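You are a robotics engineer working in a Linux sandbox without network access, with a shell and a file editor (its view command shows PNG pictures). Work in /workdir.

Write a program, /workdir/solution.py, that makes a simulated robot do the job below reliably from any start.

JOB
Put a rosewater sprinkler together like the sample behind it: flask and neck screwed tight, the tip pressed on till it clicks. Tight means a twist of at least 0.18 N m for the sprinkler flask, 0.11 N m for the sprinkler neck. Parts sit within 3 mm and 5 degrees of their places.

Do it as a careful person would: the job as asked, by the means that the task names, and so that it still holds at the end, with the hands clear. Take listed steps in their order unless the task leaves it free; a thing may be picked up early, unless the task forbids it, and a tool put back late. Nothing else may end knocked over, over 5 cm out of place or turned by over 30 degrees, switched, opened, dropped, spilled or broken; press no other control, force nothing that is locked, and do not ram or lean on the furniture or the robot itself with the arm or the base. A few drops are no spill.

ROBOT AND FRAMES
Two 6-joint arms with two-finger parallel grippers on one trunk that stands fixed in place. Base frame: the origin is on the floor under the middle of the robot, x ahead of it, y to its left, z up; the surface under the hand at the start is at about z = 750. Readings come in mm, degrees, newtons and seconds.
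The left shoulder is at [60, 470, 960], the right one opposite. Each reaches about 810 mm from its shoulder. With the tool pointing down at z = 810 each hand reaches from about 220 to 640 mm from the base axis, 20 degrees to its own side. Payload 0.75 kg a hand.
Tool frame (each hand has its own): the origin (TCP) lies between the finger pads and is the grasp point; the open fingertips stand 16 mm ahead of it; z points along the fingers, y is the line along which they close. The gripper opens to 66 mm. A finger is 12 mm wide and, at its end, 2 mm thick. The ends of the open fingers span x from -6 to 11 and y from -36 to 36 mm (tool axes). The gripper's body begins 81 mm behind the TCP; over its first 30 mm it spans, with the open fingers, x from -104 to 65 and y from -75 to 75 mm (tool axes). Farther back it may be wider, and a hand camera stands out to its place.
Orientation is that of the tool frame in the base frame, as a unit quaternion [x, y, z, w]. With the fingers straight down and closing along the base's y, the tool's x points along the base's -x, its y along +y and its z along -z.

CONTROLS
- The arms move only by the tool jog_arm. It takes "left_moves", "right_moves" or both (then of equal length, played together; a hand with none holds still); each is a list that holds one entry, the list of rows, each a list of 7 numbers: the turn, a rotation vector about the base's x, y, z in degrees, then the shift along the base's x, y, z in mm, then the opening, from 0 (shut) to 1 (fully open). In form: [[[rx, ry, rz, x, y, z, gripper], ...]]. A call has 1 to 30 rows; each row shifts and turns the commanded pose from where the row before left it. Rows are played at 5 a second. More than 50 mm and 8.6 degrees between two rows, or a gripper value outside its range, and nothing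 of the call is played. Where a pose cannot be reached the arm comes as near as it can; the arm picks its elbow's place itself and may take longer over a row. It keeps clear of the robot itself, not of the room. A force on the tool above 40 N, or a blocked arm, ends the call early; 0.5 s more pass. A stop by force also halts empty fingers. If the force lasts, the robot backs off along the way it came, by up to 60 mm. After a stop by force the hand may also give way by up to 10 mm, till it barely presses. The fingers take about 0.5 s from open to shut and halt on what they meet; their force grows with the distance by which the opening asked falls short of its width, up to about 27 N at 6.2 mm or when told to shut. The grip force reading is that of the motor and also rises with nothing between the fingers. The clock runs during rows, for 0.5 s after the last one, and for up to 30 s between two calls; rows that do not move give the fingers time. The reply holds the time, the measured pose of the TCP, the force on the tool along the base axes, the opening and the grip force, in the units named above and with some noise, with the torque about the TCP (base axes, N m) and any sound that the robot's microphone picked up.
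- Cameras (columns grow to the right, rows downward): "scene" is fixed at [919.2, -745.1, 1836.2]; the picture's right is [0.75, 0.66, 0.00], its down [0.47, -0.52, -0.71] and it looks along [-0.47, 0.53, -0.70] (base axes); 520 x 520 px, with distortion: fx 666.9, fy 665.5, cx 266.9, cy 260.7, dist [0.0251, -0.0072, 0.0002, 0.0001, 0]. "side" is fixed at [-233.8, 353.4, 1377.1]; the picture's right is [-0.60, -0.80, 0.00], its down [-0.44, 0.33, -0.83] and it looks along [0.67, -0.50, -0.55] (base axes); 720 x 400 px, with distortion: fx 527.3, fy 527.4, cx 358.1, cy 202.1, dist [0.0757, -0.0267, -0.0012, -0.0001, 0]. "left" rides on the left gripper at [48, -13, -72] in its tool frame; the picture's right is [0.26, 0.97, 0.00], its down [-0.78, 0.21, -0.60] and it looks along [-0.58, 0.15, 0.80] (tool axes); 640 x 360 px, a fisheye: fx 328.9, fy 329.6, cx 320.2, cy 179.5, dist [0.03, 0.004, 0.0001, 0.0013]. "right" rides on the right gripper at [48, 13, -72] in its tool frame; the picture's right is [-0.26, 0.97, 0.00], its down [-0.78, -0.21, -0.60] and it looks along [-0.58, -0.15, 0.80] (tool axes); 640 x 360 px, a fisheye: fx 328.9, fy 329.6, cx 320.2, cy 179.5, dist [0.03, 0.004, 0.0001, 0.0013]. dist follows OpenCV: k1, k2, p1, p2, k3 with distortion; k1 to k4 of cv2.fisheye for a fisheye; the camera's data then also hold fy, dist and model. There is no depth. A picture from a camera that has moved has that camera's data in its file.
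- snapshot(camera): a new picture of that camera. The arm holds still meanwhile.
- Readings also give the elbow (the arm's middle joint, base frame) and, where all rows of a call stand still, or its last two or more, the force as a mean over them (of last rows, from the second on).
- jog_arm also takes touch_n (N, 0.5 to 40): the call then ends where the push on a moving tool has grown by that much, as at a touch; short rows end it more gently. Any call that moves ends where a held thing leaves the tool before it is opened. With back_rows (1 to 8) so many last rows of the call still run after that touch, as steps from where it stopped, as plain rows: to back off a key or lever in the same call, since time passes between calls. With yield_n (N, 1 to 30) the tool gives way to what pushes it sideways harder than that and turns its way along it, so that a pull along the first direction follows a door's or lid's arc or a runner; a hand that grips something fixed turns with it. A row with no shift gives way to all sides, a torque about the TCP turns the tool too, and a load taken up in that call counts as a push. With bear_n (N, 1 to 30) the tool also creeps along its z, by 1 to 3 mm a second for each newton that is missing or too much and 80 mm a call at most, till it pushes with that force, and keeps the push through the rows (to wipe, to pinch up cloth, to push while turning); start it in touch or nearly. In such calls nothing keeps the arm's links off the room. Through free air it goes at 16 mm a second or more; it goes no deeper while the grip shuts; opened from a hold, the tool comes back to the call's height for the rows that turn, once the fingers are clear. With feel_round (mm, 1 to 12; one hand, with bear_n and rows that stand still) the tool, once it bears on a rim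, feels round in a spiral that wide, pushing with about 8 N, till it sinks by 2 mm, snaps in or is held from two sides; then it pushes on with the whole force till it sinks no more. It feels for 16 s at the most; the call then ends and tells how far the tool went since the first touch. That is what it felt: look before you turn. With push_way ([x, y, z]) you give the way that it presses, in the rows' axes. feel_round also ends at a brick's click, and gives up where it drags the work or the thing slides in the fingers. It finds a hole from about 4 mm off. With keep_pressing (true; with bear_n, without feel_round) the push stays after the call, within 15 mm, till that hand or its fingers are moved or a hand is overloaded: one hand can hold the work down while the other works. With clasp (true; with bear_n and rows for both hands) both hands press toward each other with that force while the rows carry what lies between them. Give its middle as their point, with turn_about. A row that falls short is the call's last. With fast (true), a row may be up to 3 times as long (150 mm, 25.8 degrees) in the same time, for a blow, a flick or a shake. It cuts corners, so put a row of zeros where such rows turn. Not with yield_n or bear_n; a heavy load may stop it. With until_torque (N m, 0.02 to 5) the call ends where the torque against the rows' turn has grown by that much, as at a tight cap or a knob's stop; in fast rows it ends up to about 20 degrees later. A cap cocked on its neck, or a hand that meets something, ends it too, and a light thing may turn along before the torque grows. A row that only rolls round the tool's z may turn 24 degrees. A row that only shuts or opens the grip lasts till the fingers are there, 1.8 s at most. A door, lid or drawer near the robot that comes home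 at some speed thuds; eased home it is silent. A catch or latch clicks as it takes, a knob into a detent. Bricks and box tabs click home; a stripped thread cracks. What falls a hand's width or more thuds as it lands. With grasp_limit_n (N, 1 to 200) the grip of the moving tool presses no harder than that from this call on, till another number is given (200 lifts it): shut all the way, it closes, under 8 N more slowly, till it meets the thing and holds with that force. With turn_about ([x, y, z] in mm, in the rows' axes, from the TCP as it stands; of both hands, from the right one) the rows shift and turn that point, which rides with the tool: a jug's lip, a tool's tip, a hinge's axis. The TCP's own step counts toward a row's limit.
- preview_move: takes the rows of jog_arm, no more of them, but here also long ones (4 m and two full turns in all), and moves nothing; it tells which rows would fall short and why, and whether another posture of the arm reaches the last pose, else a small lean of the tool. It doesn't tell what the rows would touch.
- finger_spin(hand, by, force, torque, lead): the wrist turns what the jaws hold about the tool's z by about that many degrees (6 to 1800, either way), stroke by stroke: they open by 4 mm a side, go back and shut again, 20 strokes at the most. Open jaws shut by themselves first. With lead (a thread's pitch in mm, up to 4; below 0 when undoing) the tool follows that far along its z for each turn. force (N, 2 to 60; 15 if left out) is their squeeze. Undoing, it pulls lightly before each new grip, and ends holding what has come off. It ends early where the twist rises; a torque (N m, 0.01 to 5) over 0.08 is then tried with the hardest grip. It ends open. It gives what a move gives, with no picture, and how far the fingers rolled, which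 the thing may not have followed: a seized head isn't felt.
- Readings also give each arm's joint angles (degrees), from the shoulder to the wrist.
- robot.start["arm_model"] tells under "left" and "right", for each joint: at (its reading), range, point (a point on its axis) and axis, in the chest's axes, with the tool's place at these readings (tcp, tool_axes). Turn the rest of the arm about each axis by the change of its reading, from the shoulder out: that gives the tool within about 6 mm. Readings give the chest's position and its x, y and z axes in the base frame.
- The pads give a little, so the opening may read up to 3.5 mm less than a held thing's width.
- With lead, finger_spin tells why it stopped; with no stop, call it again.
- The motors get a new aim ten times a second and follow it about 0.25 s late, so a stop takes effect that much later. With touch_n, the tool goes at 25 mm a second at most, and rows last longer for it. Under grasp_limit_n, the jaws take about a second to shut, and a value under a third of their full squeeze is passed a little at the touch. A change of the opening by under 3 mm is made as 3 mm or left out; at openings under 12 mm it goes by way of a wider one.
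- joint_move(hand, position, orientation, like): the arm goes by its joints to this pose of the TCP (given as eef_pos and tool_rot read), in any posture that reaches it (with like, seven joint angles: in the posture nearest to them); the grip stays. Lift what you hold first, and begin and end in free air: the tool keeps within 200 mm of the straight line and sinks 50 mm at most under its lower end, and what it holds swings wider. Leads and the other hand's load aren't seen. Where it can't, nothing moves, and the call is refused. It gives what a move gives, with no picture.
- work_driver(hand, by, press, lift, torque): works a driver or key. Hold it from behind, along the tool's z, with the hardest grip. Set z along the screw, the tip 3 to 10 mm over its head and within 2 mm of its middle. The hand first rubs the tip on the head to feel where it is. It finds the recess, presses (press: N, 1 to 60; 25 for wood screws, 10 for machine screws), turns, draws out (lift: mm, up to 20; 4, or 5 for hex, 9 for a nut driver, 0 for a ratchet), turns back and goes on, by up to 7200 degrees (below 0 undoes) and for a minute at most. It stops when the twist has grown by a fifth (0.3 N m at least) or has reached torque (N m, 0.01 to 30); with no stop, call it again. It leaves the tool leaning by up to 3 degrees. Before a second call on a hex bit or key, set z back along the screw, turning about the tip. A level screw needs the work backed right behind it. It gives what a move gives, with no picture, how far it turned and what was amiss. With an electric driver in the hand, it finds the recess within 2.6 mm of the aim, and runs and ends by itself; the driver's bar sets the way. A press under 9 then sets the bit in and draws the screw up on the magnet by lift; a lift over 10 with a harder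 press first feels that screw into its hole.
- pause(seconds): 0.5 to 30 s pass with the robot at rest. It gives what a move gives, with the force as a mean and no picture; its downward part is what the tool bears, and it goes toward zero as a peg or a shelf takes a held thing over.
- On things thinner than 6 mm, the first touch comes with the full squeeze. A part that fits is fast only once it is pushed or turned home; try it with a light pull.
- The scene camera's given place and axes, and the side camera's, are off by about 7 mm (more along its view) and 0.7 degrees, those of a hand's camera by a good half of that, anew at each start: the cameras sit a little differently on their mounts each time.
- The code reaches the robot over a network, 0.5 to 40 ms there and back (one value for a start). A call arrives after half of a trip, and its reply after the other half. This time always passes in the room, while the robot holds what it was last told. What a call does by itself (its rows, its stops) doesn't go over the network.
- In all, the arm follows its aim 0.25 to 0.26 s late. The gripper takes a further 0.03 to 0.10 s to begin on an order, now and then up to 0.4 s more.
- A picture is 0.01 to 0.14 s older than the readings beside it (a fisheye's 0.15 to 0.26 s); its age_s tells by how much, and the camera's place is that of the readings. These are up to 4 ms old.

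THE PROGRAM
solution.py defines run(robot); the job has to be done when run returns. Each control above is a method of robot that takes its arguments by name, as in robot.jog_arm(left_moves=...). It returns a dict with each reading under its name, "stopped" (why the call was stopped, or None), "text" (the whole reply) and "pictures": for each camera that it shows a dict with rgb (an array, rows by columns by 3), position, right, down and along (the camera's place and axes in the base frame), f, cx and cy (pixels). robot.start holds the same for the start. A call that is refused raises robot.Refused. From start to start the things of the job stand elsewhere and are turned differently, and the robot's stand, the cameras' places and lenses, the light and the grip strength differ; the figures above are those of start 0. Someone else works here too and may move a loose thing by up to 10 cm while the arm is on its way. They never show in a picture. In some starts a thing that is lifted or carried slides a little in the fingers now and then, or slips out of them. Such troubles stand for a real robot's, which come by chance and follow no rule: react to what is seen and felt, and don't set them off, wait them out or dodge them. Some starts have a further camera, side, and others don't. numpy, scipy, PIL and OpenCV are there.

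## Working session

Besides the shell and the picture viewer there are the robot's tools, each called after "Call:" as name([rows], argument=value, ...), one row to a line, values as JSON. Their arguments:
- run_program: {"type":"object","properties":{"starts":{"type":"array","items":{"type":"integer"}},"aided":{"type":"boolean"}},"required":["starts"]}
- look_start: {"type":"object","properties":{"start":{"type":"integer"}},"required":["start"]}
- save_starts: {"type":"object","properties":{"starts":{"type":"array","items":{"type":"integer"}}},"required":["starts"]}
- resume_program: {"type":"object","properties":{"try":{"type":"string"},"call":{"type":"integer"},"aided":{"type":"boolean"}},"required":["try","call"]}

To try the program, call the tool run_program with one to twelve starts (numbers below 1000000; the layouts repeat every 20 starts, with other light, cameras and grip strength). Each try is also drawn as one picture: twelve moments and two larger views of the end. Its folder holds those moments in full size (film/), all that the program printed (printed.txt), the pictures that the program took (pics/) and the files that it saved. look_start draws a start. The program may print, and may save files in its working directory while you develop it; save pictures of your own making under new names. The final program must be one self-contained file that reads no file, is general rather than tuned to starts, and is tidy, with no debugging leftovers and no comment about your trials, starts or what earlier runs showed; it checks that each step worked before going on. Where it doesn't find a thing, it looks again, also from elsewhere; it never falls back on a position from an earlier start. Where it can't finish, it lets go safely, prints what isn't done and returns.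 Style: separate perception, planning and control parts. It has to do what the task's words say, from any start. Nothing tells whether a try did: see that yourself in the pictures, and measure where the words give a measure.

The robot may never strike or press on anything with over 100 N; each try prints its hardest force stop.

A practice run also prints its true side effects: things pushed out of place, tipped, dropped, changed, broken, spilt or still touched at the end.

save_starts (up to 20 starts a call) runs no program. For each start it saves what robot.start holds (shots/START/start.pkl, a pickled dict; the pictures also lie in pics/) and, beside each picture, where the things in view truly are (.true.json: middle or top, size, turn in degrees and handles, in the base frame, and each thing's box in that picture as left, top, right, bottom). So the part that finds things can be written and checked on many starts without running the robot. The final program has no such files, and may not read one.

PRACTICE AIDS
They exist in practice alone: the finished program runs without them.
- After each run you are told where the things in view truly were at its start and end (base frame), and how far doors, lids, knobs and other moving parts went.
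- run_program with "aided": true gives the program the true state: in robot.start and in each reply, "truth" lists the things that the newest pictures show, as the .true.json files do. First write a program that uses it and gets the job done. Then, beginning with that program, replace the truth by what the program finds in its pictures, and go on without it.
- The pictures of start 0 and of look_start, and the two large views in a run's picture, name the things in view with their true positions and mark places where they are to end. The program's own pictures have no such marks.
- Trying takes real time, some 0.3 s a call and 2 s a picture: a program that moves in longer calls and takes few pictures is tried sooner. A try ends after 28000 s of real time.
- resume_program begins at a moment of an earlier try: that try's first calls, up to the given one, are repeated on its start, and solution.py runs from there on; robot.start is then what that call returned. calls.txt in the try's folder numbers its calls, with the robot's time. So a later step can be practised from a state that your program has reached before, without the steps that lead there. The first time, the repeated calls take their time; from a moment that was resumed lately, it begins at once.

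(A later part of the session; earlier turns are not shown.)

```bash
cd /workdir && cat src/a_geometry.py
```

```text
"""Puts a rosewater sprinkler together: foot, bead, flask, collar, neck, tip.

Lengths are in mm, angles in degrees, poses are 4 x 4 matrices in the base frame.
"""
from collections import Counter, namedtuple
from copy import copy
from itertools import islice, product

import cv2
import numpy as np
from scipy.spatial.transform import Rotation

HANDS = ("left", "right")
OTHER = {"left": "right", "right": "left"}
TABLE_Z = 750.0
TRUNK_FRONT, TRUNK_TOP = 180.0, 842.0
OPENING = 66.0
UP = np.array([0.0, 0.0, 1.0])
DEG = np.pi / 180


# ======================================================================== geometry

def turn(vector):
    """Rotation matrix of a rotation vector in degrees."""
    return cv2.Rodrigues(np.asarray(vector, float) * DEG)[0]


def turn_vector(rotation):
    return Rotation.from_matrix(rotation).as_rotvec() / DEG


def pose(position=(0, 0, 0), rotation=np.eye(3)):
    result = np.eye(4)
    result[:3, :3], result[:3, 3] = rotation, position
    return result


def inverse(frame):
    return pose(-frame[:3, 3] @ frame[:3, :3], frame[:3, :3].T)


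def outward(frame, points):
    """Points given in a frame, in the axes that the frame itself is given in."""
    return np.asarray(points, float) @ frame[:3, :3].T + frame[:3, 3]


def inward(frame, points):
    return (np.asarray(points, float) - frame[:3, 3]) @ frame[:3, :3]


def shifted(frame, shift):
    return pose(frame[:3, 3] + shift, frame[:3, :3])


def difference(goal, frame):
    """The turn and the shift that take a frame to a goal."""
    return np.r_[turn_vector(goal[:3, :3] @ frame[:3, :3].T), goal[:3, 3] - frame[:3, 3]]


def unit(vectors):
    return vectors / (np.linalg.norm(vectors, axis=-1, keepdims=True) + 1e-12)


def angle_between(a, b):
    return np.arctan2(np.linalg.norm(np.cross(a, b)), np.dot(a, b)) / DEG


def rotation_onto(a, b):
    """The shortest rotation that takes direction a to direction b."""
    return turn(unit(np.cross(a, b)) * angle_between(a, b))


def bearing(vector):
    return np.arctan2(vector[1], vector[0]) / DEG


def ramp(values, low, high):
    return np.clip((values - low) / (high - low), 0, 1)


def behind_trunk(eye, points):
    """Which points of the work area the robot's trunk, a wide platform, hides from an eye."""
    share = (TRUNK_FRONT - eye[0]) / np.maximum(points[..., 0] - eye[0], 1e-6)
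    return (share > 0) & (eye[2] + share * (points[..., 2] - eye[2]) < TRUNK_TOP + 3)


class Lens:
    """A pinhole camera with distortion, or a fisheye."""

    def __init__(self, data):
        self.focal = np.array([data["f"], data.get("fy", data["f"])], float)
        self.centre = np.array([data["cx"], data["cy"]], float)
        self.k = np.array(data.get("dist", [0] * 5), float)
        self.fisheye = data.get("model") == "fisheye"
        self.size = np.array(data["rgb"].shape[1::-1])

    def project(self, points):
        k = self.k
        if self.fisheye:
            radius = np.hypot(points[..., 0], points[..., 1]) + 1e-12
            angle = np.arctan2(radius, points[..., 2])
            a2 = angle * angle
            scale = angle * (1 + a2 * (k[0] + a2 * (k[1] + a2 * (k[2] + a2 * k[3])))) / radius
            return points[..., :2] * scale[..., None] * self.focal + self.centre
        depth = np.maximum(points[..., 2], 1e-6)
        x, y = points[..., 0] / depth, points[..., 1] / depth
        r2 = np.minimum(x * x + y * y, 2.0)
        scale = 1 + r2 * (k[0] + r2 * (k[1] + r2 * k[4]))
        plane = np.stack([x * scale + 2 * k[2] * x * y + k[3] * (r2 + 2 * x * x),
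                          y * scale + k[2] * (r2 + 2 * y * y) + 2 * k[3] * x * y], -1)
        return plane * self.focal + self.centre

    def covers(self, pixels, margin=5):
        return ((pixels > margin) & (pixels < self.size - 1 - margin)).all(-1)


class Chain:
    """Kinematics of one arm. Twists are columns: the turn, then the shift of the origin.

    Joint angles are counted alike for both arms: the first about the vertical, the two rolls against the tool's z.
    """
    MOVING = [0, 1, 3, 4, 5, 6]

    def __init__(self, start, hand):
        model = start["arm_model"][hand]
        chest = pose(start["chest position"], np.array(start["chest axes"], float).T)
        tool_axes = Rotation.from_matrix(np.array(model["tool_axes"], float).T).as_matrix()
        self.tool = chest @ pose(model["tcp"], tool_axes)
        axes = unit(np.array(model["axis"], float)[self.MOVING] @ chest[:3, :3].T)
        self.points = outward(chest, np.array(model["point"])[self.MOVING])
        self.signs = np.sign([axes[0] @ UP, 1, 1, axes[3] @ (self.points[2] - self.points[4]), 1, -axes[5] @ self.tool[:3, 2]])
        self.axes = axes * self.signs[:, None]
        self.limits = np.sort(np.array(model["range"], float)[self.MOVING] * self.signs[:, None])
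        self.zero = self.from_reading(model["at"])
        self.shoulder = self.points[1]

    def from_reading(self, angles):
        return np.array(angles, float)[self.MOVING] * self.signs

    def to_reading(self, joints):
        return np.insert(joints * self.signs, 2, 0.0).tolist()

    def links(self, joints):
        """How far each link has moved from the model's posture."""
        frames, frame = [], np.eye(4)
        for point, axis, angle in zip(self.points, self.axes, joints - self.zero):
            rotation = turn(axis * angle)
            frame = frame @ pose(point - rotation @ point, rotation)
            frames.append(frame)
        return np.array(frames)

    def forward(self, joints):
        return self.links(joints)[-1] @ self.tool

    def forward_twists(self, joints):
        frames = self.links(joints)
        axes = np.einsum("nij,nj->ni", frames[:, :3, :3], self.axes) * DEG
        points = np.einsum("nij,nj->ni", frames[:, :3, :3], self.points) + frames[:, :3, 3]
        return frames[-1] @ self.tool, np.vstack([axes.T, np.cross(points, axes).T])

    def forward_rates(self, joints):
        """The tool's pose, and its turn and the shift of its point for a degree of each joint."""
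        tool, twists = self.forward_twists(joints)
        return tool, np.vstack([twists[:3] / DEG, twists[3:] + np.cross(twists[:3].T, tool[:3, 3]).T])

    def solve(self, goal, seed):
        """Joint angles near the seed that give the pose, or None."""
        joints = np.array(seed, float)
        for _ in range(40):
            tool, rates = self.forward_rates(joints)
            error = difference(goal, tool)
            if np.abs(error).max() < 1e-3:
                return joints
            step = np.linalg.solve(rates.T @ rates + 1e-4 * np.eye(6), rates.T @ error)
            joints += step * min(1.0, 20 / np.abs(step).max())
        return None

    def refine(self, joints, read):
        """The joint angles that agree best with the rounded readings of both the joints and the tool's pose."""
        tool, rates = self.forward_rates(joints)
        weights = np.array([0.5, 0.5, 0.5, 0.4, 0.4, 0.4])
        return joints + np.linalg.solve(np.eye(6) + rates.T * weights @ rates, rates.T * weights @ difference(read, tool))


# ======================================================================== shapes

FELT, WOOD, BRASS, COPPER, ENAMEL, RUBBER = range(6)
LIMB, CREASE = 0, 1


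def circle(radius, step, start=0.0):
    """Outward directions and tangents about a step apart on a level circle, from a start in radians."""
    count = max(8, int(2 * np.pi * radius / step))
    angles = start + (np.arange(count) + 0.5) / count * 2 * np.pi
    cos, sin, zero = np.cos(angles), np.sin(angles), np.zeros(count)
    return np.c_[cos, sin, zero], np.c_[-sin, cos, zero]


class Edges:
    """Sampled edges: points, tangents, directions out of the material, kind, material, weight."""

    def __init__(self):
        self.pieces = []

    def add(self, points, tangents, normals, kind, material, weight=1.0):
        count = len(points)
        self.pieces.append((points, np.broadcast_to(tangents, (count, 3)), np.broadcast_to(normals, (count, 3)),
                            np.broadcast_to(kind, count), np.full(count, material), np.full(count, weight)))

    def arrays(self):
        return [np.concatenate(column) for column in zip(*self.pieces)]


class Lathe:
    """A solid of revolution; its profile (radius, height) runs from the bottom to the top."""

    def __init__(self, material, profile, bore=None):
        self.material, self.bore = material, bore
        self.profile = np.array(profile, float)
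        self.radius, self.height = self.profile.max(0)
        heights = np.linspace(0, self.height, int(self.height / 9) + 2)
        self.skin = np.vstack([circle(r, 12)[0] * r + z * UP for z in heights for r in [self.radius_at(z)]])
        self.rings = np.array([circle(16.0, 2 * np.pi)[0] * r + z * UP for r, z in self.profile])
        self.heart = circle(1.0, 1.0)[0] * self.radius / 2 + self.profile[self.profile[:, 0].argmax(), 1] * UP

    def radius_at(self, height):
        return float(np.interp(height, self.profile[:, 1], self.profile[:, 0]))

    def edges(self, eye, step):
        corners = np.vstack([[0, 0], self.profile, [0, self.height]])
        spans = np.diff(corners, axis=0)
        lengths = np.linalg.norm(spans, axis=1)
        faces = np.c_[spans[:, 1], -spans[:, 0]] / lengths[:, None]
        toward = np.arctan2(eye[1], eye[0])
        swing = faces[:, 0] * (np.hypot(eye[0], eye[1]) + 1e-6)
        level = faces[:, 1] * (eye[2] - corners[:-1, 1]) - faces[:, 0] * corners[:-1, 0]
        edges = Edges()
        for i in np.flatnonzero(np.abs(level) < np.abs(swing)):
            count = max(1, round(lengths[i] / step))
            along = corners[i] + ((np.arange(count) + 0.5) / count)[:, None] * spans[i]
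            for side in (1, -1):
                angle = toward + side * np.arccos(-level[i] / swing[i])
                plane = np.array([[np.cos(angle), np.sin(angle), 0], UP])
                edges.add(along @ plane, spans[i] @ plane / lengths[i], faces[i] @ plane, LIMB, self.material)
        for i in range(1, len(corners) - 1):
            bend = np.arctan2(spans[i - 1, 0] * spans[i, 1] - spans[i - 1, 1] * spans[i, 0], spans[i - 1] @ spans[i])
            if bend <= 0:
                continue
            radial, tangent = circle(corners[i, 0], step, toward)
            facing = radial[:, 0] * np.cos(toward) + radial[:, 1] * np.sin(toward)
            below, above = (swing[j] * facing + level[j] > 0 for j in (i - 1, i))
            crease = below & above
            keep = (below != above) | (crease & (bend > 1.0))
            normal = np.where(crease[:, None], [1.0, 0.0], faces[i - 1] + faces[i])
            edges.add((corners[i, 0] * radial + corners[i, 1] * UP)[keep], tangent[keep],
                      (normal[:, :1] * radial + normal[:, 1:] * UP)[keep], crease[keep].astype(int), self.material)
        if self.bore and eye[2] > self.height:
            radial, tangent = circle(self.bore, step, toward)
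            edges.add(self.bore * radial + self.height * UP, tangent, -radial, CREASE, self.material)
        return edges.arrays()

    def hides(self, eye, points, grow):
        """Which of the points lie behind this solid, grown by so much, as seen from the eye."""
        rays = eye - points
        reach = np.linalg.norm(rays, axis=1, keepdims=True)
        rays = rays / reach
        rising = np.diff(self.profile[:, 1]) > 0.05
        (r0, z0), (r1, z1) = self.profile[:-1][rising].T, self.profile[1:][rising].T
        dz = np.where(np.abs(rays[:, 2:]) < 1e-6, 1e-6, rays[:, 2:])
        enter, leave = (z0 + 0.02 - points[:, 2:]) / dz, (z1 - 0.02 - points[:, 2:]) / dz
        near, far = np.maximum(np.minimum(enter, leave), 0.6), np.minimum(np.maximum(enter, leave), reach)
        slope = (r1 - r0) / (z1 - z0)
        radius, growth = r0 + grow + slope * (points[:, 2:] - z0), slope * dz
        a = (rays[:, :2] ** 2).sum(1, keepdims=True) - growth ** 2
        b = (points[:, :2] * rays[:, :2]).sum(1, keepdims=True) - radius * growth
        c = (points[:, :2] ** 2).sum(1, keepdims=True) - radius ** 2
        deepest = np.clip(-b / np.maximum(a, 1e-9), near, far)
        inside = np.min([a * t * t + 2 * b * t + c for t in (near, far, deepest)], axis=0) < 0
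        return ((near < far) & inside).any(1)


class Board:
    """A wooden tray lined with felt; pegs maps each part to its place along the tray and its height."""
    material, height, rim, felt_z = FELT, 10.5, 5.64, 11.4

    def __init__(self, length, pegs):
        self.half, self.pegs = np.array([length / 2, 44.9]), pegs
        self.radius = np.linalg.norm(self.half)
        self.corners = np.array([[1, -1], [1, 1], [-1, 1], [-1, -1.0]]) * self.half
        self.skin = np.array([[along, 0, 29.0] for along, _ in pegs.values()])
        self.heart = np.array([turn(UP * angle) @ [28, 0, self.felt_z] for angle in range(0, 360, 45)])

    def edges(self, eye, step):
        corners = np.array([[1, -1], [1, 1], [-1, 1], [-1, -1], [1, -1.0]])
        edges = Edges()
        for a, b in zip(corners[:-1], corners[1:]):
            normal = (a + b) / 2
            facing = eye[:2] @ normal > self.half @ np.abs(normal)
            lines = [(self.half - self.rim, self.felt_z, LIMB, FELT, 1.0),
                     (self.half, self.height, CREASE if facing else LIMB, WOOD, 1.0)]
            if facing:
                lines.append((self.half, 0.0, LIMB, WOOD, 0.3))
            for half, height, kind, material, weight in lines:
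                count = max(3, int(np.linalg.norm((b - a) * half) / step / 2))
                along = (np.arange(count) + 0.5) / count * 0.94 + 0.03
                edges.add(np.c_[(a + along[:, None] * (b - a)) * half, np.full(count, height)],
                          np.r_[(b - a) / 2, 0], np.r_[normal, 0], kind, material, weight)
        return edges.arrays()

    def hides(self, eye, points, grow):
        rays = eye - points
        rays = np.where(np.abs(rays) < 1e-9, 1e-9, rays)
        low = (np.r_[0.3 - self.half, 0] - points) / rays
        high = (np.r_[self.half - 0.3, self.height - 0.3] - points) / rays
        return np.maximum(np.minimum(low, high).max(1), 0) < np.minimum(np.maximum(low, high).min(1), 1)


class Fingers:
    """The edges of both fingers that their hand's camera sees against the room."""
    CORNERS = np.array([[-1.14, 0.02, 15.38], [8.65, 0.56, 16.86], [-22.86, 6.09, -45.0], [15.82, 17.56, -20.0]])
    LINES = ((0, 1, 0.15, 0.85), (0, 2, 0.04, 1.0), (1, 3, 0.04, 1.0))
    SMALLEST_GAP = 33.0

    def __init__(self, gap):
        self.gap = gap

    def edges(self, eye, step):
        edges = Edges()
        for side in (1, -1):
            corners = (self.CORNERS + [0, self.gap / 2, 0]) * [1, side, 1]
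            for a, b, first, last in self.LINES:
                span = corners[b] - corners[a]
                along = np.linspace(first, last, max(2, int(np.linalg.norm(span) / step / 1.5)))
                normal = unit(np.cross(span, corners[a] - eye))
                normal *= np.sign(normal @ (corners[a] - corners.mean(0)))
                edges.add(corners[a] + along[:, None] * span, unit(span), normal, LIMB, RUBBER)
        return edges.arrays()

    def hides(self, eye, points):
        rays, hidden = unit(points - eye), np.zeros(len(points), bool)
        for side in (1, -1):
            corners = (self.CORNERS + [0, self.gap / 2, 0]) * [1, side, 1]
            behind = np.maximum(points[:, 1] * side, eye[1] * side) > self.gap / 2
            for a, b, _, _ in self.LINES:
                normal = unit(np.cross(corners[b] - corners[a], corners[a] - eye))
                behind &= rays @ normal * np.sign(normal @ (corners[a] - corners.mean(0))) < 0.012
            hidden |= behind
        return hidden


SHAPES = {
    "foot": Lathe(BRASS, [(35.5, 0), (36.6, 1.8), (36.6, 5), (35.4, 7.9), (25.6, 12.7), (15.9, 18.1), (11, 24.1),
                          (9.5, 28.6), (8.9, 34.8), (12.1, 41.6), (12.1, 42.2), (3.8, 42.2), (3.8, 65.1), (3.1, 67)]),
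    "bead": Lathe(COPPER, [(9.6, 0), (15, 5.6), (15.1, 6.9), (14.4, 9.6), (9.5, 14.1)], bore=4.7),
    "flask": Lathe(BRASS, [(10.8, 0), (10.8, 4.5), (17.7, 9.2), (25.1, 17.5), (27.1, 22), (29.1, 35.1), (27.7, 44.4),
                           (24.9, 52.5), (16.2, 62.8), (11.7, 67.3), (12.9, 72.5), (4.6, 72.5), (4.6, 90), (4.1, 92)]),
    "collar": Lathe(ENAMEL, [(11.1, 0), (19.1, 3.3), (20.3, 5.7), (20.1, 7.9), (11.4, 11)], bore=5.7),
    "neck": Lathe(BRASS, [(11.2, 0), (12.1, 5.9), (10.8, 14.1), (7.8, 21.6), (7.4, 40.1), (5.9, 82.5), (8, 87),
                          (8, 90), (4, 90), (4, 97.6), (3.1, 99.1)]),
    "tip": Lathe(BRASS, [(8.1, 0), (8.1, 4.2), (13, 11.2), (14.1, 16.7), (12.9, 22.6), (7.9, 26.8), (3.3, 28)]),
    "small board": Board(170.0, {"collar": (-45, 20), "flask": (45, 12)}),
    "long board": Board(180.0, {"neck": (-60, 12), "bead": (0, 20), "tip": (60, 12)}),
}
BOARDS = ("small board", "long board")
TIP_HOLES = np.vstack([circle(radius, 0.6)[0] * radius + height * UP
                       for radius, height in ((10.8, 24.4), (7.1, 27.0), (2.15, 28.0), (0.0, 28.0))])

# A grip is a height over a part's bottom, the part's width there, and where between the fingers (tool axes) that height is to lie.
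# A part has room to slide where it lies deep in the fingers; the tip lies less deep, as pressing drives it inward.
Grip = namedtuple("Grip", "height width seat", defaults=((0.0, 0.0, 9.5),))
# For a screwed part: the grip to turn it, the twist to reach (N m), and the push (N) that keeps the foot from turning along.
Thread = namedtuple("Thread", "grip twist push")
# What a part goes onto, the height of its bottom over that of its base when merely put on and when home, the grip to carry it.
Part = namedtuple("Part", "base loose home carry thread", defaults=(None,))
PARTS = {
    "foot": Part(None, 0.0, 0.0, Grip(39.0, 24.2)),
    "bead": Part("foot", 42.2, 42.2, Grip(6.5, 30.2, (2.0, 0.0, 9.2))),
    "flask": Part("foot", 59.9, 56.3, Grip(35.0, 58.2, (0.0, 0.0, 3.5)), Thread(Grip(35.0, 58.2), 0.18, 7.0)),
    "collar": Part("flask", 72.5, 72.5, Grip(6.5, 40.6, (2.0, 0.0, 8.3))),
    "neck": Part("flask", 87.6, 83.5, Grip(33.0, 15.5), Thread(Grip(11.0, 24.2), 0.11, 2.0)),
    "tip": Part("neck", 96.0, 90.0, Grip(16.7, 28.2, (2.0, 0.0, 10.0))),
}


def whole_sprinkler():
    """The shape of all parts put together."""
    bottoms, profile = {None: 0.0}, []
    for name, part in PARTS.items():
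        bottoms[name] = bottoms[part.base] + part.home
        own = SHAPES[name].profile + [0, bottoms[name]]
        profile = [point for point in profile if point[1] <= own[0, 1] + 0.01 and point[0] > 5] + list(own)
    return Lathe(BRASS, profile)


SHAPES["sample"] = whole_sprinkler()


class Setback(Exception):
    """A step did not work out; it may be tried again after a new look at things."""
```

```bash
cd /workdir && cat src/b_belief.py
```

```text
# ======================================================================== perception: pictures

class Picture:
    """A picture with its colours sorted into materials, and with the robot's own parts masked."""

    def __init__(self, camera, data, joints, gaps):
        self.camera, self.joints, self.gaps, self.fits = camera, joints, gaps, {}
        self.lens = Lens(data)
        self.given = given_pose(data)
        rgb = data["rgb"].astype(np.float32)
        lab = cv2.cvtColor(cv2.GaussianBlur(rgb / 255, (0, 0), 0.7), cv2.COLOR_RGB2Lab)
        self.materials = self._materials(rgb)
        self.colour = np.dstack([lab * np.float32([0.6, 1, 1]), 20 * ramp(self.materials[ENAMEL], 0.35, 1)])
        self.masked = self._robot_mask(rgb)
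        self.specks = self._specks(rgb)

    @staticmethod
    def _specks(rgb):
        """How much darker than its near surroundings each pixel is."""
        light = cv2.GaussianBlur(rgb.mean(2), (0, 0), 0.6)
        around = cv2.morphologyEx(light, cv2.MORPH_CLOSE, cv2.getStructuringElement(cv2.MORPH_ELLIPSE, (7, 7)))
        return (around - light) / (around + 20)

    @staticmethod
    def _materials(rgb):
        smooth = np.log(cv2.GaussianBlur(rgb, (0, 0), 0.8) + 12)
        red, yellow = smooth[..., 0] - smooth[..., 1], smooth[..., 1] - smooth[..., 2]
        light = rgb.mean(2)
        grey = (light > 60) & (rgb.max(2) < 245) & (np.abs(red - 0.03) < 0.1) & (np.abs(yellow - 0.1) < 0.11)
        if grey.sum() < 100:
            grey = np.ones_like(grey)
        red, yellow, level = red - np.median(red[grey]), yellow - np.median(yellow[grey]), np.median(light[grey])
        glare = ramp(smooth[..., :2].mean(2), np.log(min(1.45 * level, 225) + 12), np.log(min(1.8 * level, 250) + 13))
        lit = ramp(light, 25, 45)
        felt = ramp(-red, 0.12, 0.3)
        wood = ramp(red, 0.04, 0.13) * ramp(yellow, 0.03, 0.1) * lit
        brass = np.maximum(ramp(yellow, 0.06, 0.18) * ramp(red, -0.35, -0.15) * ramp(red, 0.22, 0.12) * lit, glare)
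        copper = np.maximum(ramp(red, 0.12, 0.3), 0.7 * glare)
        enamel = cv2.morphologyEx(ramp(-red, 0.38, 0.68), cv2.MORPH_CLOSE, cv2.getStructuringElement(cv2.MORPH_ELLIPSE, (7, 7)))
        rubber = ramp(light, 0.7 * level, 0.4 * level) * (1 - felt)
        return np.float32([felt, wood, brass, copper, np.maximum(enamel, 0.35 * felt), rubber])

    @staticmethod
    def _robot_mask(rgb):
        smooth = cv2.GaussianBlur(rgb, (0, 0), 1.5)
        light = smooth.mean(2)
        dark = (light < 0.42 * np.percentile(light, 75)) & (smooth[..., 1] - smooth[..., 0] < 9)
        dark = cv2.morphologyEx(dark.astype(np.uint8), cv2.MORPH_OPEN, np.ones((5, 5)))
        _, labels, stats, _ = cv2.connectedComponentsWithStats(dark)
        large = stats[:, cv2.CC_STAT_AREA] > 1500
        large[0] = False
        return cv2.dilate(large[labels].astype(np.uint8), np.ones((9, 9))) > 0

    def without(self, camera, bodies):
        """The same picture with some solids of revolution, given as shapes and poses, masked as well."""
        twin, mask = copy(self), np.zeros(self.masked.shape, np.uint8)
        for shape, frame in bodies:
            rings = inward(camera, outward(frame, shape.rings))
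            for pair in zip(rings, rings[1:]):
                if np.min(pair, axis=(0, 1))[2] > 5:
                    cv2.fillConvexPoly(mask, cv2.convexHull(np.int32(self.lens.project(np.vstack(pair)).round())), 1)
        twin.masked = self.masked | (cv2.dilate(mask, np.ones((5, 5))) > 0)
        return twin

    def unmasked(self):
        twin = copy(self)
        twin.masked = np.zeros_like(self.masked)
        return twin

    @staticmethod
    def sample(image, pixels):
        pixels = pixels.astype(np.float32)
        return cv2.remap(image, pixels[..., 0], pixels[..., 1], cv2.INTER_LINEAR, borderMode=cv2.BORDER_REPLICATE)

    def material_at(self, camera, points, material):
        """How much the picture shows of a material at some points, and whether it shows those points at all."""
        local = inward(camera, points)
        pixels = self.lens.project(local)
        shown = (local[..., 2] > 5) & self.lens.covers(pixels)
        columns, rows = np.moveaxis(np.round(pixels).astype(int) * shown[..., None], -1, 0)
        shown &= ~self.masked[rows, columns]
        return self.materials[material, rows, columns] * shown, shown

    def contrast(self, camera, inner, outer, material):
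        """How much more of a material shows at the inner points than at the outer ones, and which pairs show."""
        (inside, shown), (outside, also_shown) = (self.material_at(camera, points, material) for points in (inner, outer))
        return (inside - outside) * (shown & also_shown), shown & also_shown

    def match(self, outline, spread):
        """For each outline point: how far along its normal the fitting edge lies, and how clear that edge is."""
        reach = np.ceil(3 * spread.max() + 2.5)
        steps = np.arange(-reach, reach + 0.1, 0.5)
        normals = outline["normal"]
        pixels = outline["pixel"][:, None] + steps[:, None] * normals[:, None]
        sideways = np.c_[normals[:, 1], -normals[:, 0]][:, None]
        colour = sum(self.sample(self.colour, pixels + k * sideways) for k in (-1, 0, 1)) / 3
        rows = np.arange(len(normals))
        material = np.array([self.sample(layer, pixels) for layer in self.materials])[outline["material"], rows]
        slope = np.linalg.norm(colour[:, 2:] - colour[:, :-2], axis=2)[:, 2:-2]
        middle, steps = slope[:, 1:-1], steps[4:-4]
        crease = (outline["kind"] == CREASE)[:, None]
        gate = np.where(crease, 0.5 * (0.05 + material[:, :-8]), 0.05 + material[:, :-8] * (1 - 0.7 * material[:, 8:]))
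        quality = ((middle >= slope[:, :-2]) & (middle > slope[:, 2:])) * middle / (middle + 5) * gate
        score = quality * np.exp(-steps ** 2 / (2 * spread[:, None] ** 2)) * (np.abs(steps) < 3 * spread[:, None])
        best = score.argmax(1)
        before, peak, after = (slope[rows, best + k] for k in range(3))
        fraction = 0.25 * (before - after) / np.minimum(before - 2 * peak + after, -1e-6)
        found = score[rows, best] > 0
        return (steps[best] + fraction) * found, quality[rows, best] * found


def given_pose(data):
    axes = Rotation.from_matrix(np.c_[data["right"], data["down"], data["along"]]).as_matrix()
    return pose(data["position"], axes)


def read_pose(reading, hand):
    return pose(reading[hand + "_eef_pos"], Rotation.from_quat(reading[hand + "_tool_rot"]).as_matrix())


# ======================================================================== perception: where things are

# A thing with its nominal place in the frame of its parent: the room (None), a hand or another body.
Body = namedtuple("Body", "shape parent place")


class Belief:
    """One Gaussian over the arms' joint errors, the cameras' mounts and the poses of all bodies.

    Each has a block of six numbers. Pictures update them all at once, by fitting outlines to edges.
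    """
    JOINT_ERROR = np.array([1.5, 1.5, 1.5, 2.5, 2.5, 3.0])
    JOINT_DRIFT = np.array([0.06, 0.08, 0.08, 0.15, 0.15, 0.15])
    DRIFT_LENGTH = 15.0
    HAND_MOUNT = np.array([0.45, 0.45, 0.45, 2.5, 2.5, 5.0])
    FIXED_MOUNT = np.array([0.6, 0.6, 0.6, 6.0, 6.0, 12.0])
    EDGE_NOISE = 1.5
    SPREADS = (9.0, 6.0, 4.0, 2.8, 2.0, 1.4, 1.1)

    def __init__(self, start):
        self.mean, self.covariance = np.zeros(0), np.zeros((0, 0))
        self.blocks, self.priors, self.bodies = {}, {}, {}
        self.chains = {hand: Chain(start, hand) for hand in HANDS}
        self.mounts = {hand: inverse(read_pose(start, hand)) @ given_pose(start["pictures"][hand]) for hand in HANDS}
        self.joints = {hand: self.chains[hand].zero for hand in HANDS}
        self.cameras = tuple(start["pictures"])
        for hand in HANDS:
            self._restart(("error", hand), self.JOINT_ERROR)
            self._restart(("drift", hand), self.JOINT_DRIFT)
        for camera in self.cameras:
            self._restart(("mount", camera), self.HAND_MOUNT if camera in HANDS else self.FIXED_MOUNT)

    # ---------------------------------------------------------------- bookkeeping

    def _restart(self, key, sigma):
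        if key not in self.blocks:
            self.blocks[key] = slice(len(self.mean), len(self.mean) + 6)
            self.mean, self.covariance = np.pad(self.mean, (0, 6)), np.pad(self.covariance, (0, 6))
        block = self.blocks[key]
        self.priors[key] = np.square(sigma)
        self.mean[block] = self.covariance[block] = self.covariance[:, block] = 0
        self.covariance[block, block] = np.diag(self.priors[key])

    def copy(self):
        twin = copy(self)
        for field in ("mean", "covariance", "blocks", "priors", "bodies", "joints"):
            setattr(twin, field, getattr(self, field).copy())
        return twin

    def put(self, name, parent, place, sigma):
        """Starts a body anew at a place in its parent's frame; sigma is for its turn, then its shift."""
        self.bodies[name] = Body(SHAPES[name], parent, place)
        self._restart(name, sigma)

    def swivel(self, name, pivot, rotation):
        """Turns a body about one of its points, in its own axes."""
        block = self.blocks[name]
        moved = pose(self.mean[block][3:], turn(self.mean[block][:3])) @ pose(pivot - rotation @ pivot, rotation)
        self.mean[block] = np.r_[turn_vector(moved[:3, :3]), moved[:3, 3]]

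    def loosen(self, key, sigma):
        block = self.blocks[key]
        self.covariance[block, block] += np.diag(np.square(sigma))

    def forget_certainty(self):
        """Keeps the estimates but returns to the first uncertainty, so that pictures can be used once more."""
        self.covariance = np.diag(np.concatenate([self.priors[key] for key in self.blocks]))

    def hand_over(self, name, parent, sigma):
        """Ties a body, where it stands, to another parent, and adds to its uncertainty."""
        body, block = self.bodies[name], self.blocks[name]
        frame, twists = self.frame(name)
        parent_frame, parent_twists = self.frame(parent)
        change = np.eye(len(self.mean))
        change[block] = np.linalg.solve(self._own_twists(frame, frame), twists - parent_twists)
        self.covariance = change @ self.covariance @ change.T
        self.bodies[name] = body._replace(parent=parent, place=inverse(parent_frame) @ frame)
        self.mean[block] = 0
        self.loosen(name, sigma)

    def follow(self, joints):
        """Takes the arms' new readings; what was learnt for one posture only fades as they leave it."""
        for hand in HANDS:
            keep = self._kept_drift(hand, joints[hand])
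            block = self.blocks["drift", hand]
            self.mean[block] *= keep
            self.covariance[block] *= keep
            self.covariance[:, block] *= keep
            self.loosen(("drift", hand), self.JOINT_DRIFT * np.sqrt(1 - keep ** 2))
            self.joints[hand] = joints[hand]

    def _kept_drift(self, hand, joints):
        way = np.linalg.norm((joints - self.joints[hand]) * [1, 1, 1, 1, 1, 0.1])
        return np.exp(-way / self.DRIFT_LENGTH)

    def held(self, hand):
        """The body that is in a hand, or None."""
        return next((name for name, body in self.bodies.items() if body.parent == hand), None)

    def carrier(self, name):
        """The hand that a body goes with, or None."""
        while name in self.bodies:
            name = self.bodies[name].parent
        return name

    def stack(self, name):
        """A body and all that sit on it."""
        return [name, *(upper for other, body in self.bodies.items() if body.parent == name for upper in self.stack(other))]

    def ground(self, points):
        """The height of the table, or of a board's felt, under some points."""
        over = [(np.abs(inward(self.pose(name), points)[..., :2]) < SHAPES[name].half).all(-1) for name in BOARDS]
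        return TABLE_Z + Board.felt_z * np.any(over, axis=0)

    def joint_error(self, hand, joints):
        """True less read joint angles, near these readings."""
        drift = self.mean[self.blocks["drift", hand]] * self._kept_drift(hand, joints)
        return self.mean[self.blocks["error", hand]] + drift

    # ---------------------------------------------------------------- frames

    @staticmethod
    def _own_twists(frame, nominal):
        axes = frame[:3, :3] * DEG
        return np.block([[axes, np.zeros((3, 3))], [np.cross(frame[:3, 3], axes.T).T, nominal[:3, :3]]])

    def _displaced(self, key, nominal, twists):
        block = self.blocks[key]
        frame = nominal @ pose(self.mean[block][3:], turn(self.mean[block][:3]))
        twists = twists.copy()
        twists[:, block] += self._own_twists(frame, nominal)
        return frame, twists

    def frame(self, name):
        """The pose of a body or a tool, and how each number of the estimate moves it."""
        twists = np.zeros((6, len(self.mean)))
        if name is None:
            return np.eye(4), twists
        if name in HANDS:
            joints = self.joints[name]
            tool, by_joint = self.chains[name].forward_twists(joints + self.joint_error(name, joints))
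            twists[:, self.blocks["error", name]] = twists[:, self.blocks["drift", name]] = by_joint
            return tool, twists
        body = self.bodies[name]
        parent, twists = self.frame(body.parent)
        return self._displaced(name, parent @ body.place, twists)

    def camera_frame(self, picture):
        if picture.camera not in HANDS:
            return self._displaced(("mount", picture.camera), picture.given, self.frame(None)[1])
        tool, twists = self.frame(picture.camera)
        return self._displaced(("mount", picture.camera), tool @ self.mounts[picture.camera], twists)

    def pose(self, name):
        return self.frame(name)[0]

    def position(self, name):
        return self.pose(name)[:3, 3]

    def relative(self, name, other):
        return inverse(self.pose(other)) @ self.pose(name)

    def doubt(self, name, other, point):
        """Covariance of the gap between two frames at a point of the room."""
        twists = self.frame(name)[1] - self.frame(other)[1]
        rates = twists[3:] + np.cross(twists[:3].T, point).T
        return rates @ self.covariance @ rates.T

    # ---------------------------------------------------------------- fitting

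    def outline(self, picture, names, spacing=3.5):
        """The visible edge points of these bodies, with the rate at which the estimate moves each across its edge."""
        camera, camera_twists = self.camera_frame(picture)
        lens, eye = picture.lens, camera[:3, 3]
        frames = {name: self.frame(name) for name in self.bodies}
        seen = [(name, self.bodies[name].shape, *frames[name]) for name in names]
        fingers = None
        if picture.camera in HANDS:
            fingers, (tool, tool_twists) = Fingers(picture.gaps[picture.camera]), self.frame(picture.camera)
            if fingers.gap > Fingers.SMALLEST_GAP:
                seen.append(("fingers", fingers, tool, tool_twists))
        pieces = []
        for name, shape, frame, twists in seen:
            step = spacing * np.linalg.norm(eye - frame[:3, 3]) / lens.focal[0]
            points, tangents, normals, kind, material, weight = shape.edges(inward(frame, eye), step)
            points = outward(frame, points)
            local = inward(camera, points)
            pixels = lens.project(local)
            keep = (local[:, 2] > 5) & lens.covers(pixels)
            if name != "fingers":
                keep &= ~behind_trunk(eye, points)
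                if self.bodies[name].parent != picture.camera:
                    keep[keep] = ~picture.masked[pixels[keep, 1].astype(int), pixels[keep, 0].astype(int)]
                if fingers:
                    keep &= ~fingers.hides(inward(tool, eye), inward(tool, points))
            for other, body in self.bodies.items():
                keep[keep] = ~self._hidden(body.shape, frames[other][0], eye, points[keep], -0.25 if other == name else 1.0)
            rates = np.stack([(lens.project(local[keep] + 1e-2 * axis) - pixels[keep]) / 1e-2 for axis in camera[:3, :3]], -1)
            along = unit(np.einsum("nij,nj->ni", rates, tangents[keep] @ frame[:3, :3].T))
            across = np.c_[-along[:, 1], along[:, 0]]
            gradient = np.einsum("ni,nij->nj", across, rates)
            side = np.where((gradient * (normals[keep] @ frame[:3, :3].T)).sum(1, keepdims=True) < 0, -1.0, 1.0)
            gradient *= side
            pieces.append(dict(name=np.full(keep.sum(), name), pixel=pixels[keep], normal=across * side, kind=kind[keep],
                               material=material[keep], weight=weight[keep],
                               rate=np.c_[np.cross(points[keep], gradient), gradient] @ (twists - camera_twists)))
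        return {key: np.concatenate([piece[key] for piece in pieces]) for key in pieces[0]} if pieces else None

    @staticmethod
    def _hidden(shape, frame, eye, points, grow):
        middle = outward(frame, [0, 0, shape.height / 2]) - eye
        size = np.hypot(shape.radius, shape.height / 2) + 2
        near = np.linalg.norm(np.cross(unit(points - eye), middle), axis=1) < size
        if near.any():
            near[near] = shape.hides(inward(frame, eye), inward(frame, points[near]), grow)
        return near

    def observe(self, picture, names, pins=()):
        """Fits these bodies to the picture. Returns, for each, how well it fits (0 to 1) and its count of edge points.

        Pins (body, point on it, pixel) tell roughly where a body shows; they only start the fit.
        """
        prior, information = self.mean.copy(), np.linalg.inv(self.covariance)
        for _ in range(3 if pins else 0):
            rates, misses = self._pinned(picture, pins)
            self.mean += np.linalg.solve(information + rates.T @ rates / 4, rates.T @ misses / 4 + information @ (prior - self.mean))
        for widest in self.SPREADS:
            outline = self.outline(picture, names)
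            if outline is None or len(outline["name"]) < 3:
                self.mean = prior
                return {name: (0.0, 0) for name in names}
            rates = outline["rate"]
            spread = np.clip(2 * np.sqrt(((rates @ self.covariance) * rates).sum(1)), self.SPREADS[-1], widest)
            misses, quality = picture.match(outline, spread)
            step = np.zeros_like(prior)
            for _ in range(5):
                left = misses - rates @ step
                weight = quality * outline["weight"] / (1 + (left / (0.6 * spread)) ** 2) / self.EDGE_NOISE ** 2
                total = information + rates.T @ (rates * weight[:, None])
                step = np.linalg.solve(total, rates.T @ (weight * misses) + information @ (prior - self.mean))
            self.mean += step
        self.covariance = np.linalg.inv((total + total.T) / 2)
        agreement = quality * (np.abs(misses - rates @ step) < 1.2)
        limb = outline["kind"] == LIMB
        return {name: (float(agreement[mine].mean()) if mine.any() else 0.0, int(mine.sum()))
                for name in (*names, "fingers") for mine in [limb & (outline["name"] == name)]}

    def _pinned(self, picture, pins):
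        camera, camera_twists = self.camera_frame(picture)
        rates, misses = [], []
        for name, point, pixel in pins:
            frame, twists = self.frame(name)
            point = outward(frame, point)
            local = inward(camera, point)
            shown = picture.lens.project(local)
            gradient = (picture.lens.project(local + 1e-2 * camera[:3, :3]) - shown).T / 1e-2
            rates.append(np.c_[np.cross(point, gradient), gradient] @ (twists - camera_twists))
            misses.append(pixel - shown)
        return np.vstack(rates), np.concatenate(misses)
```

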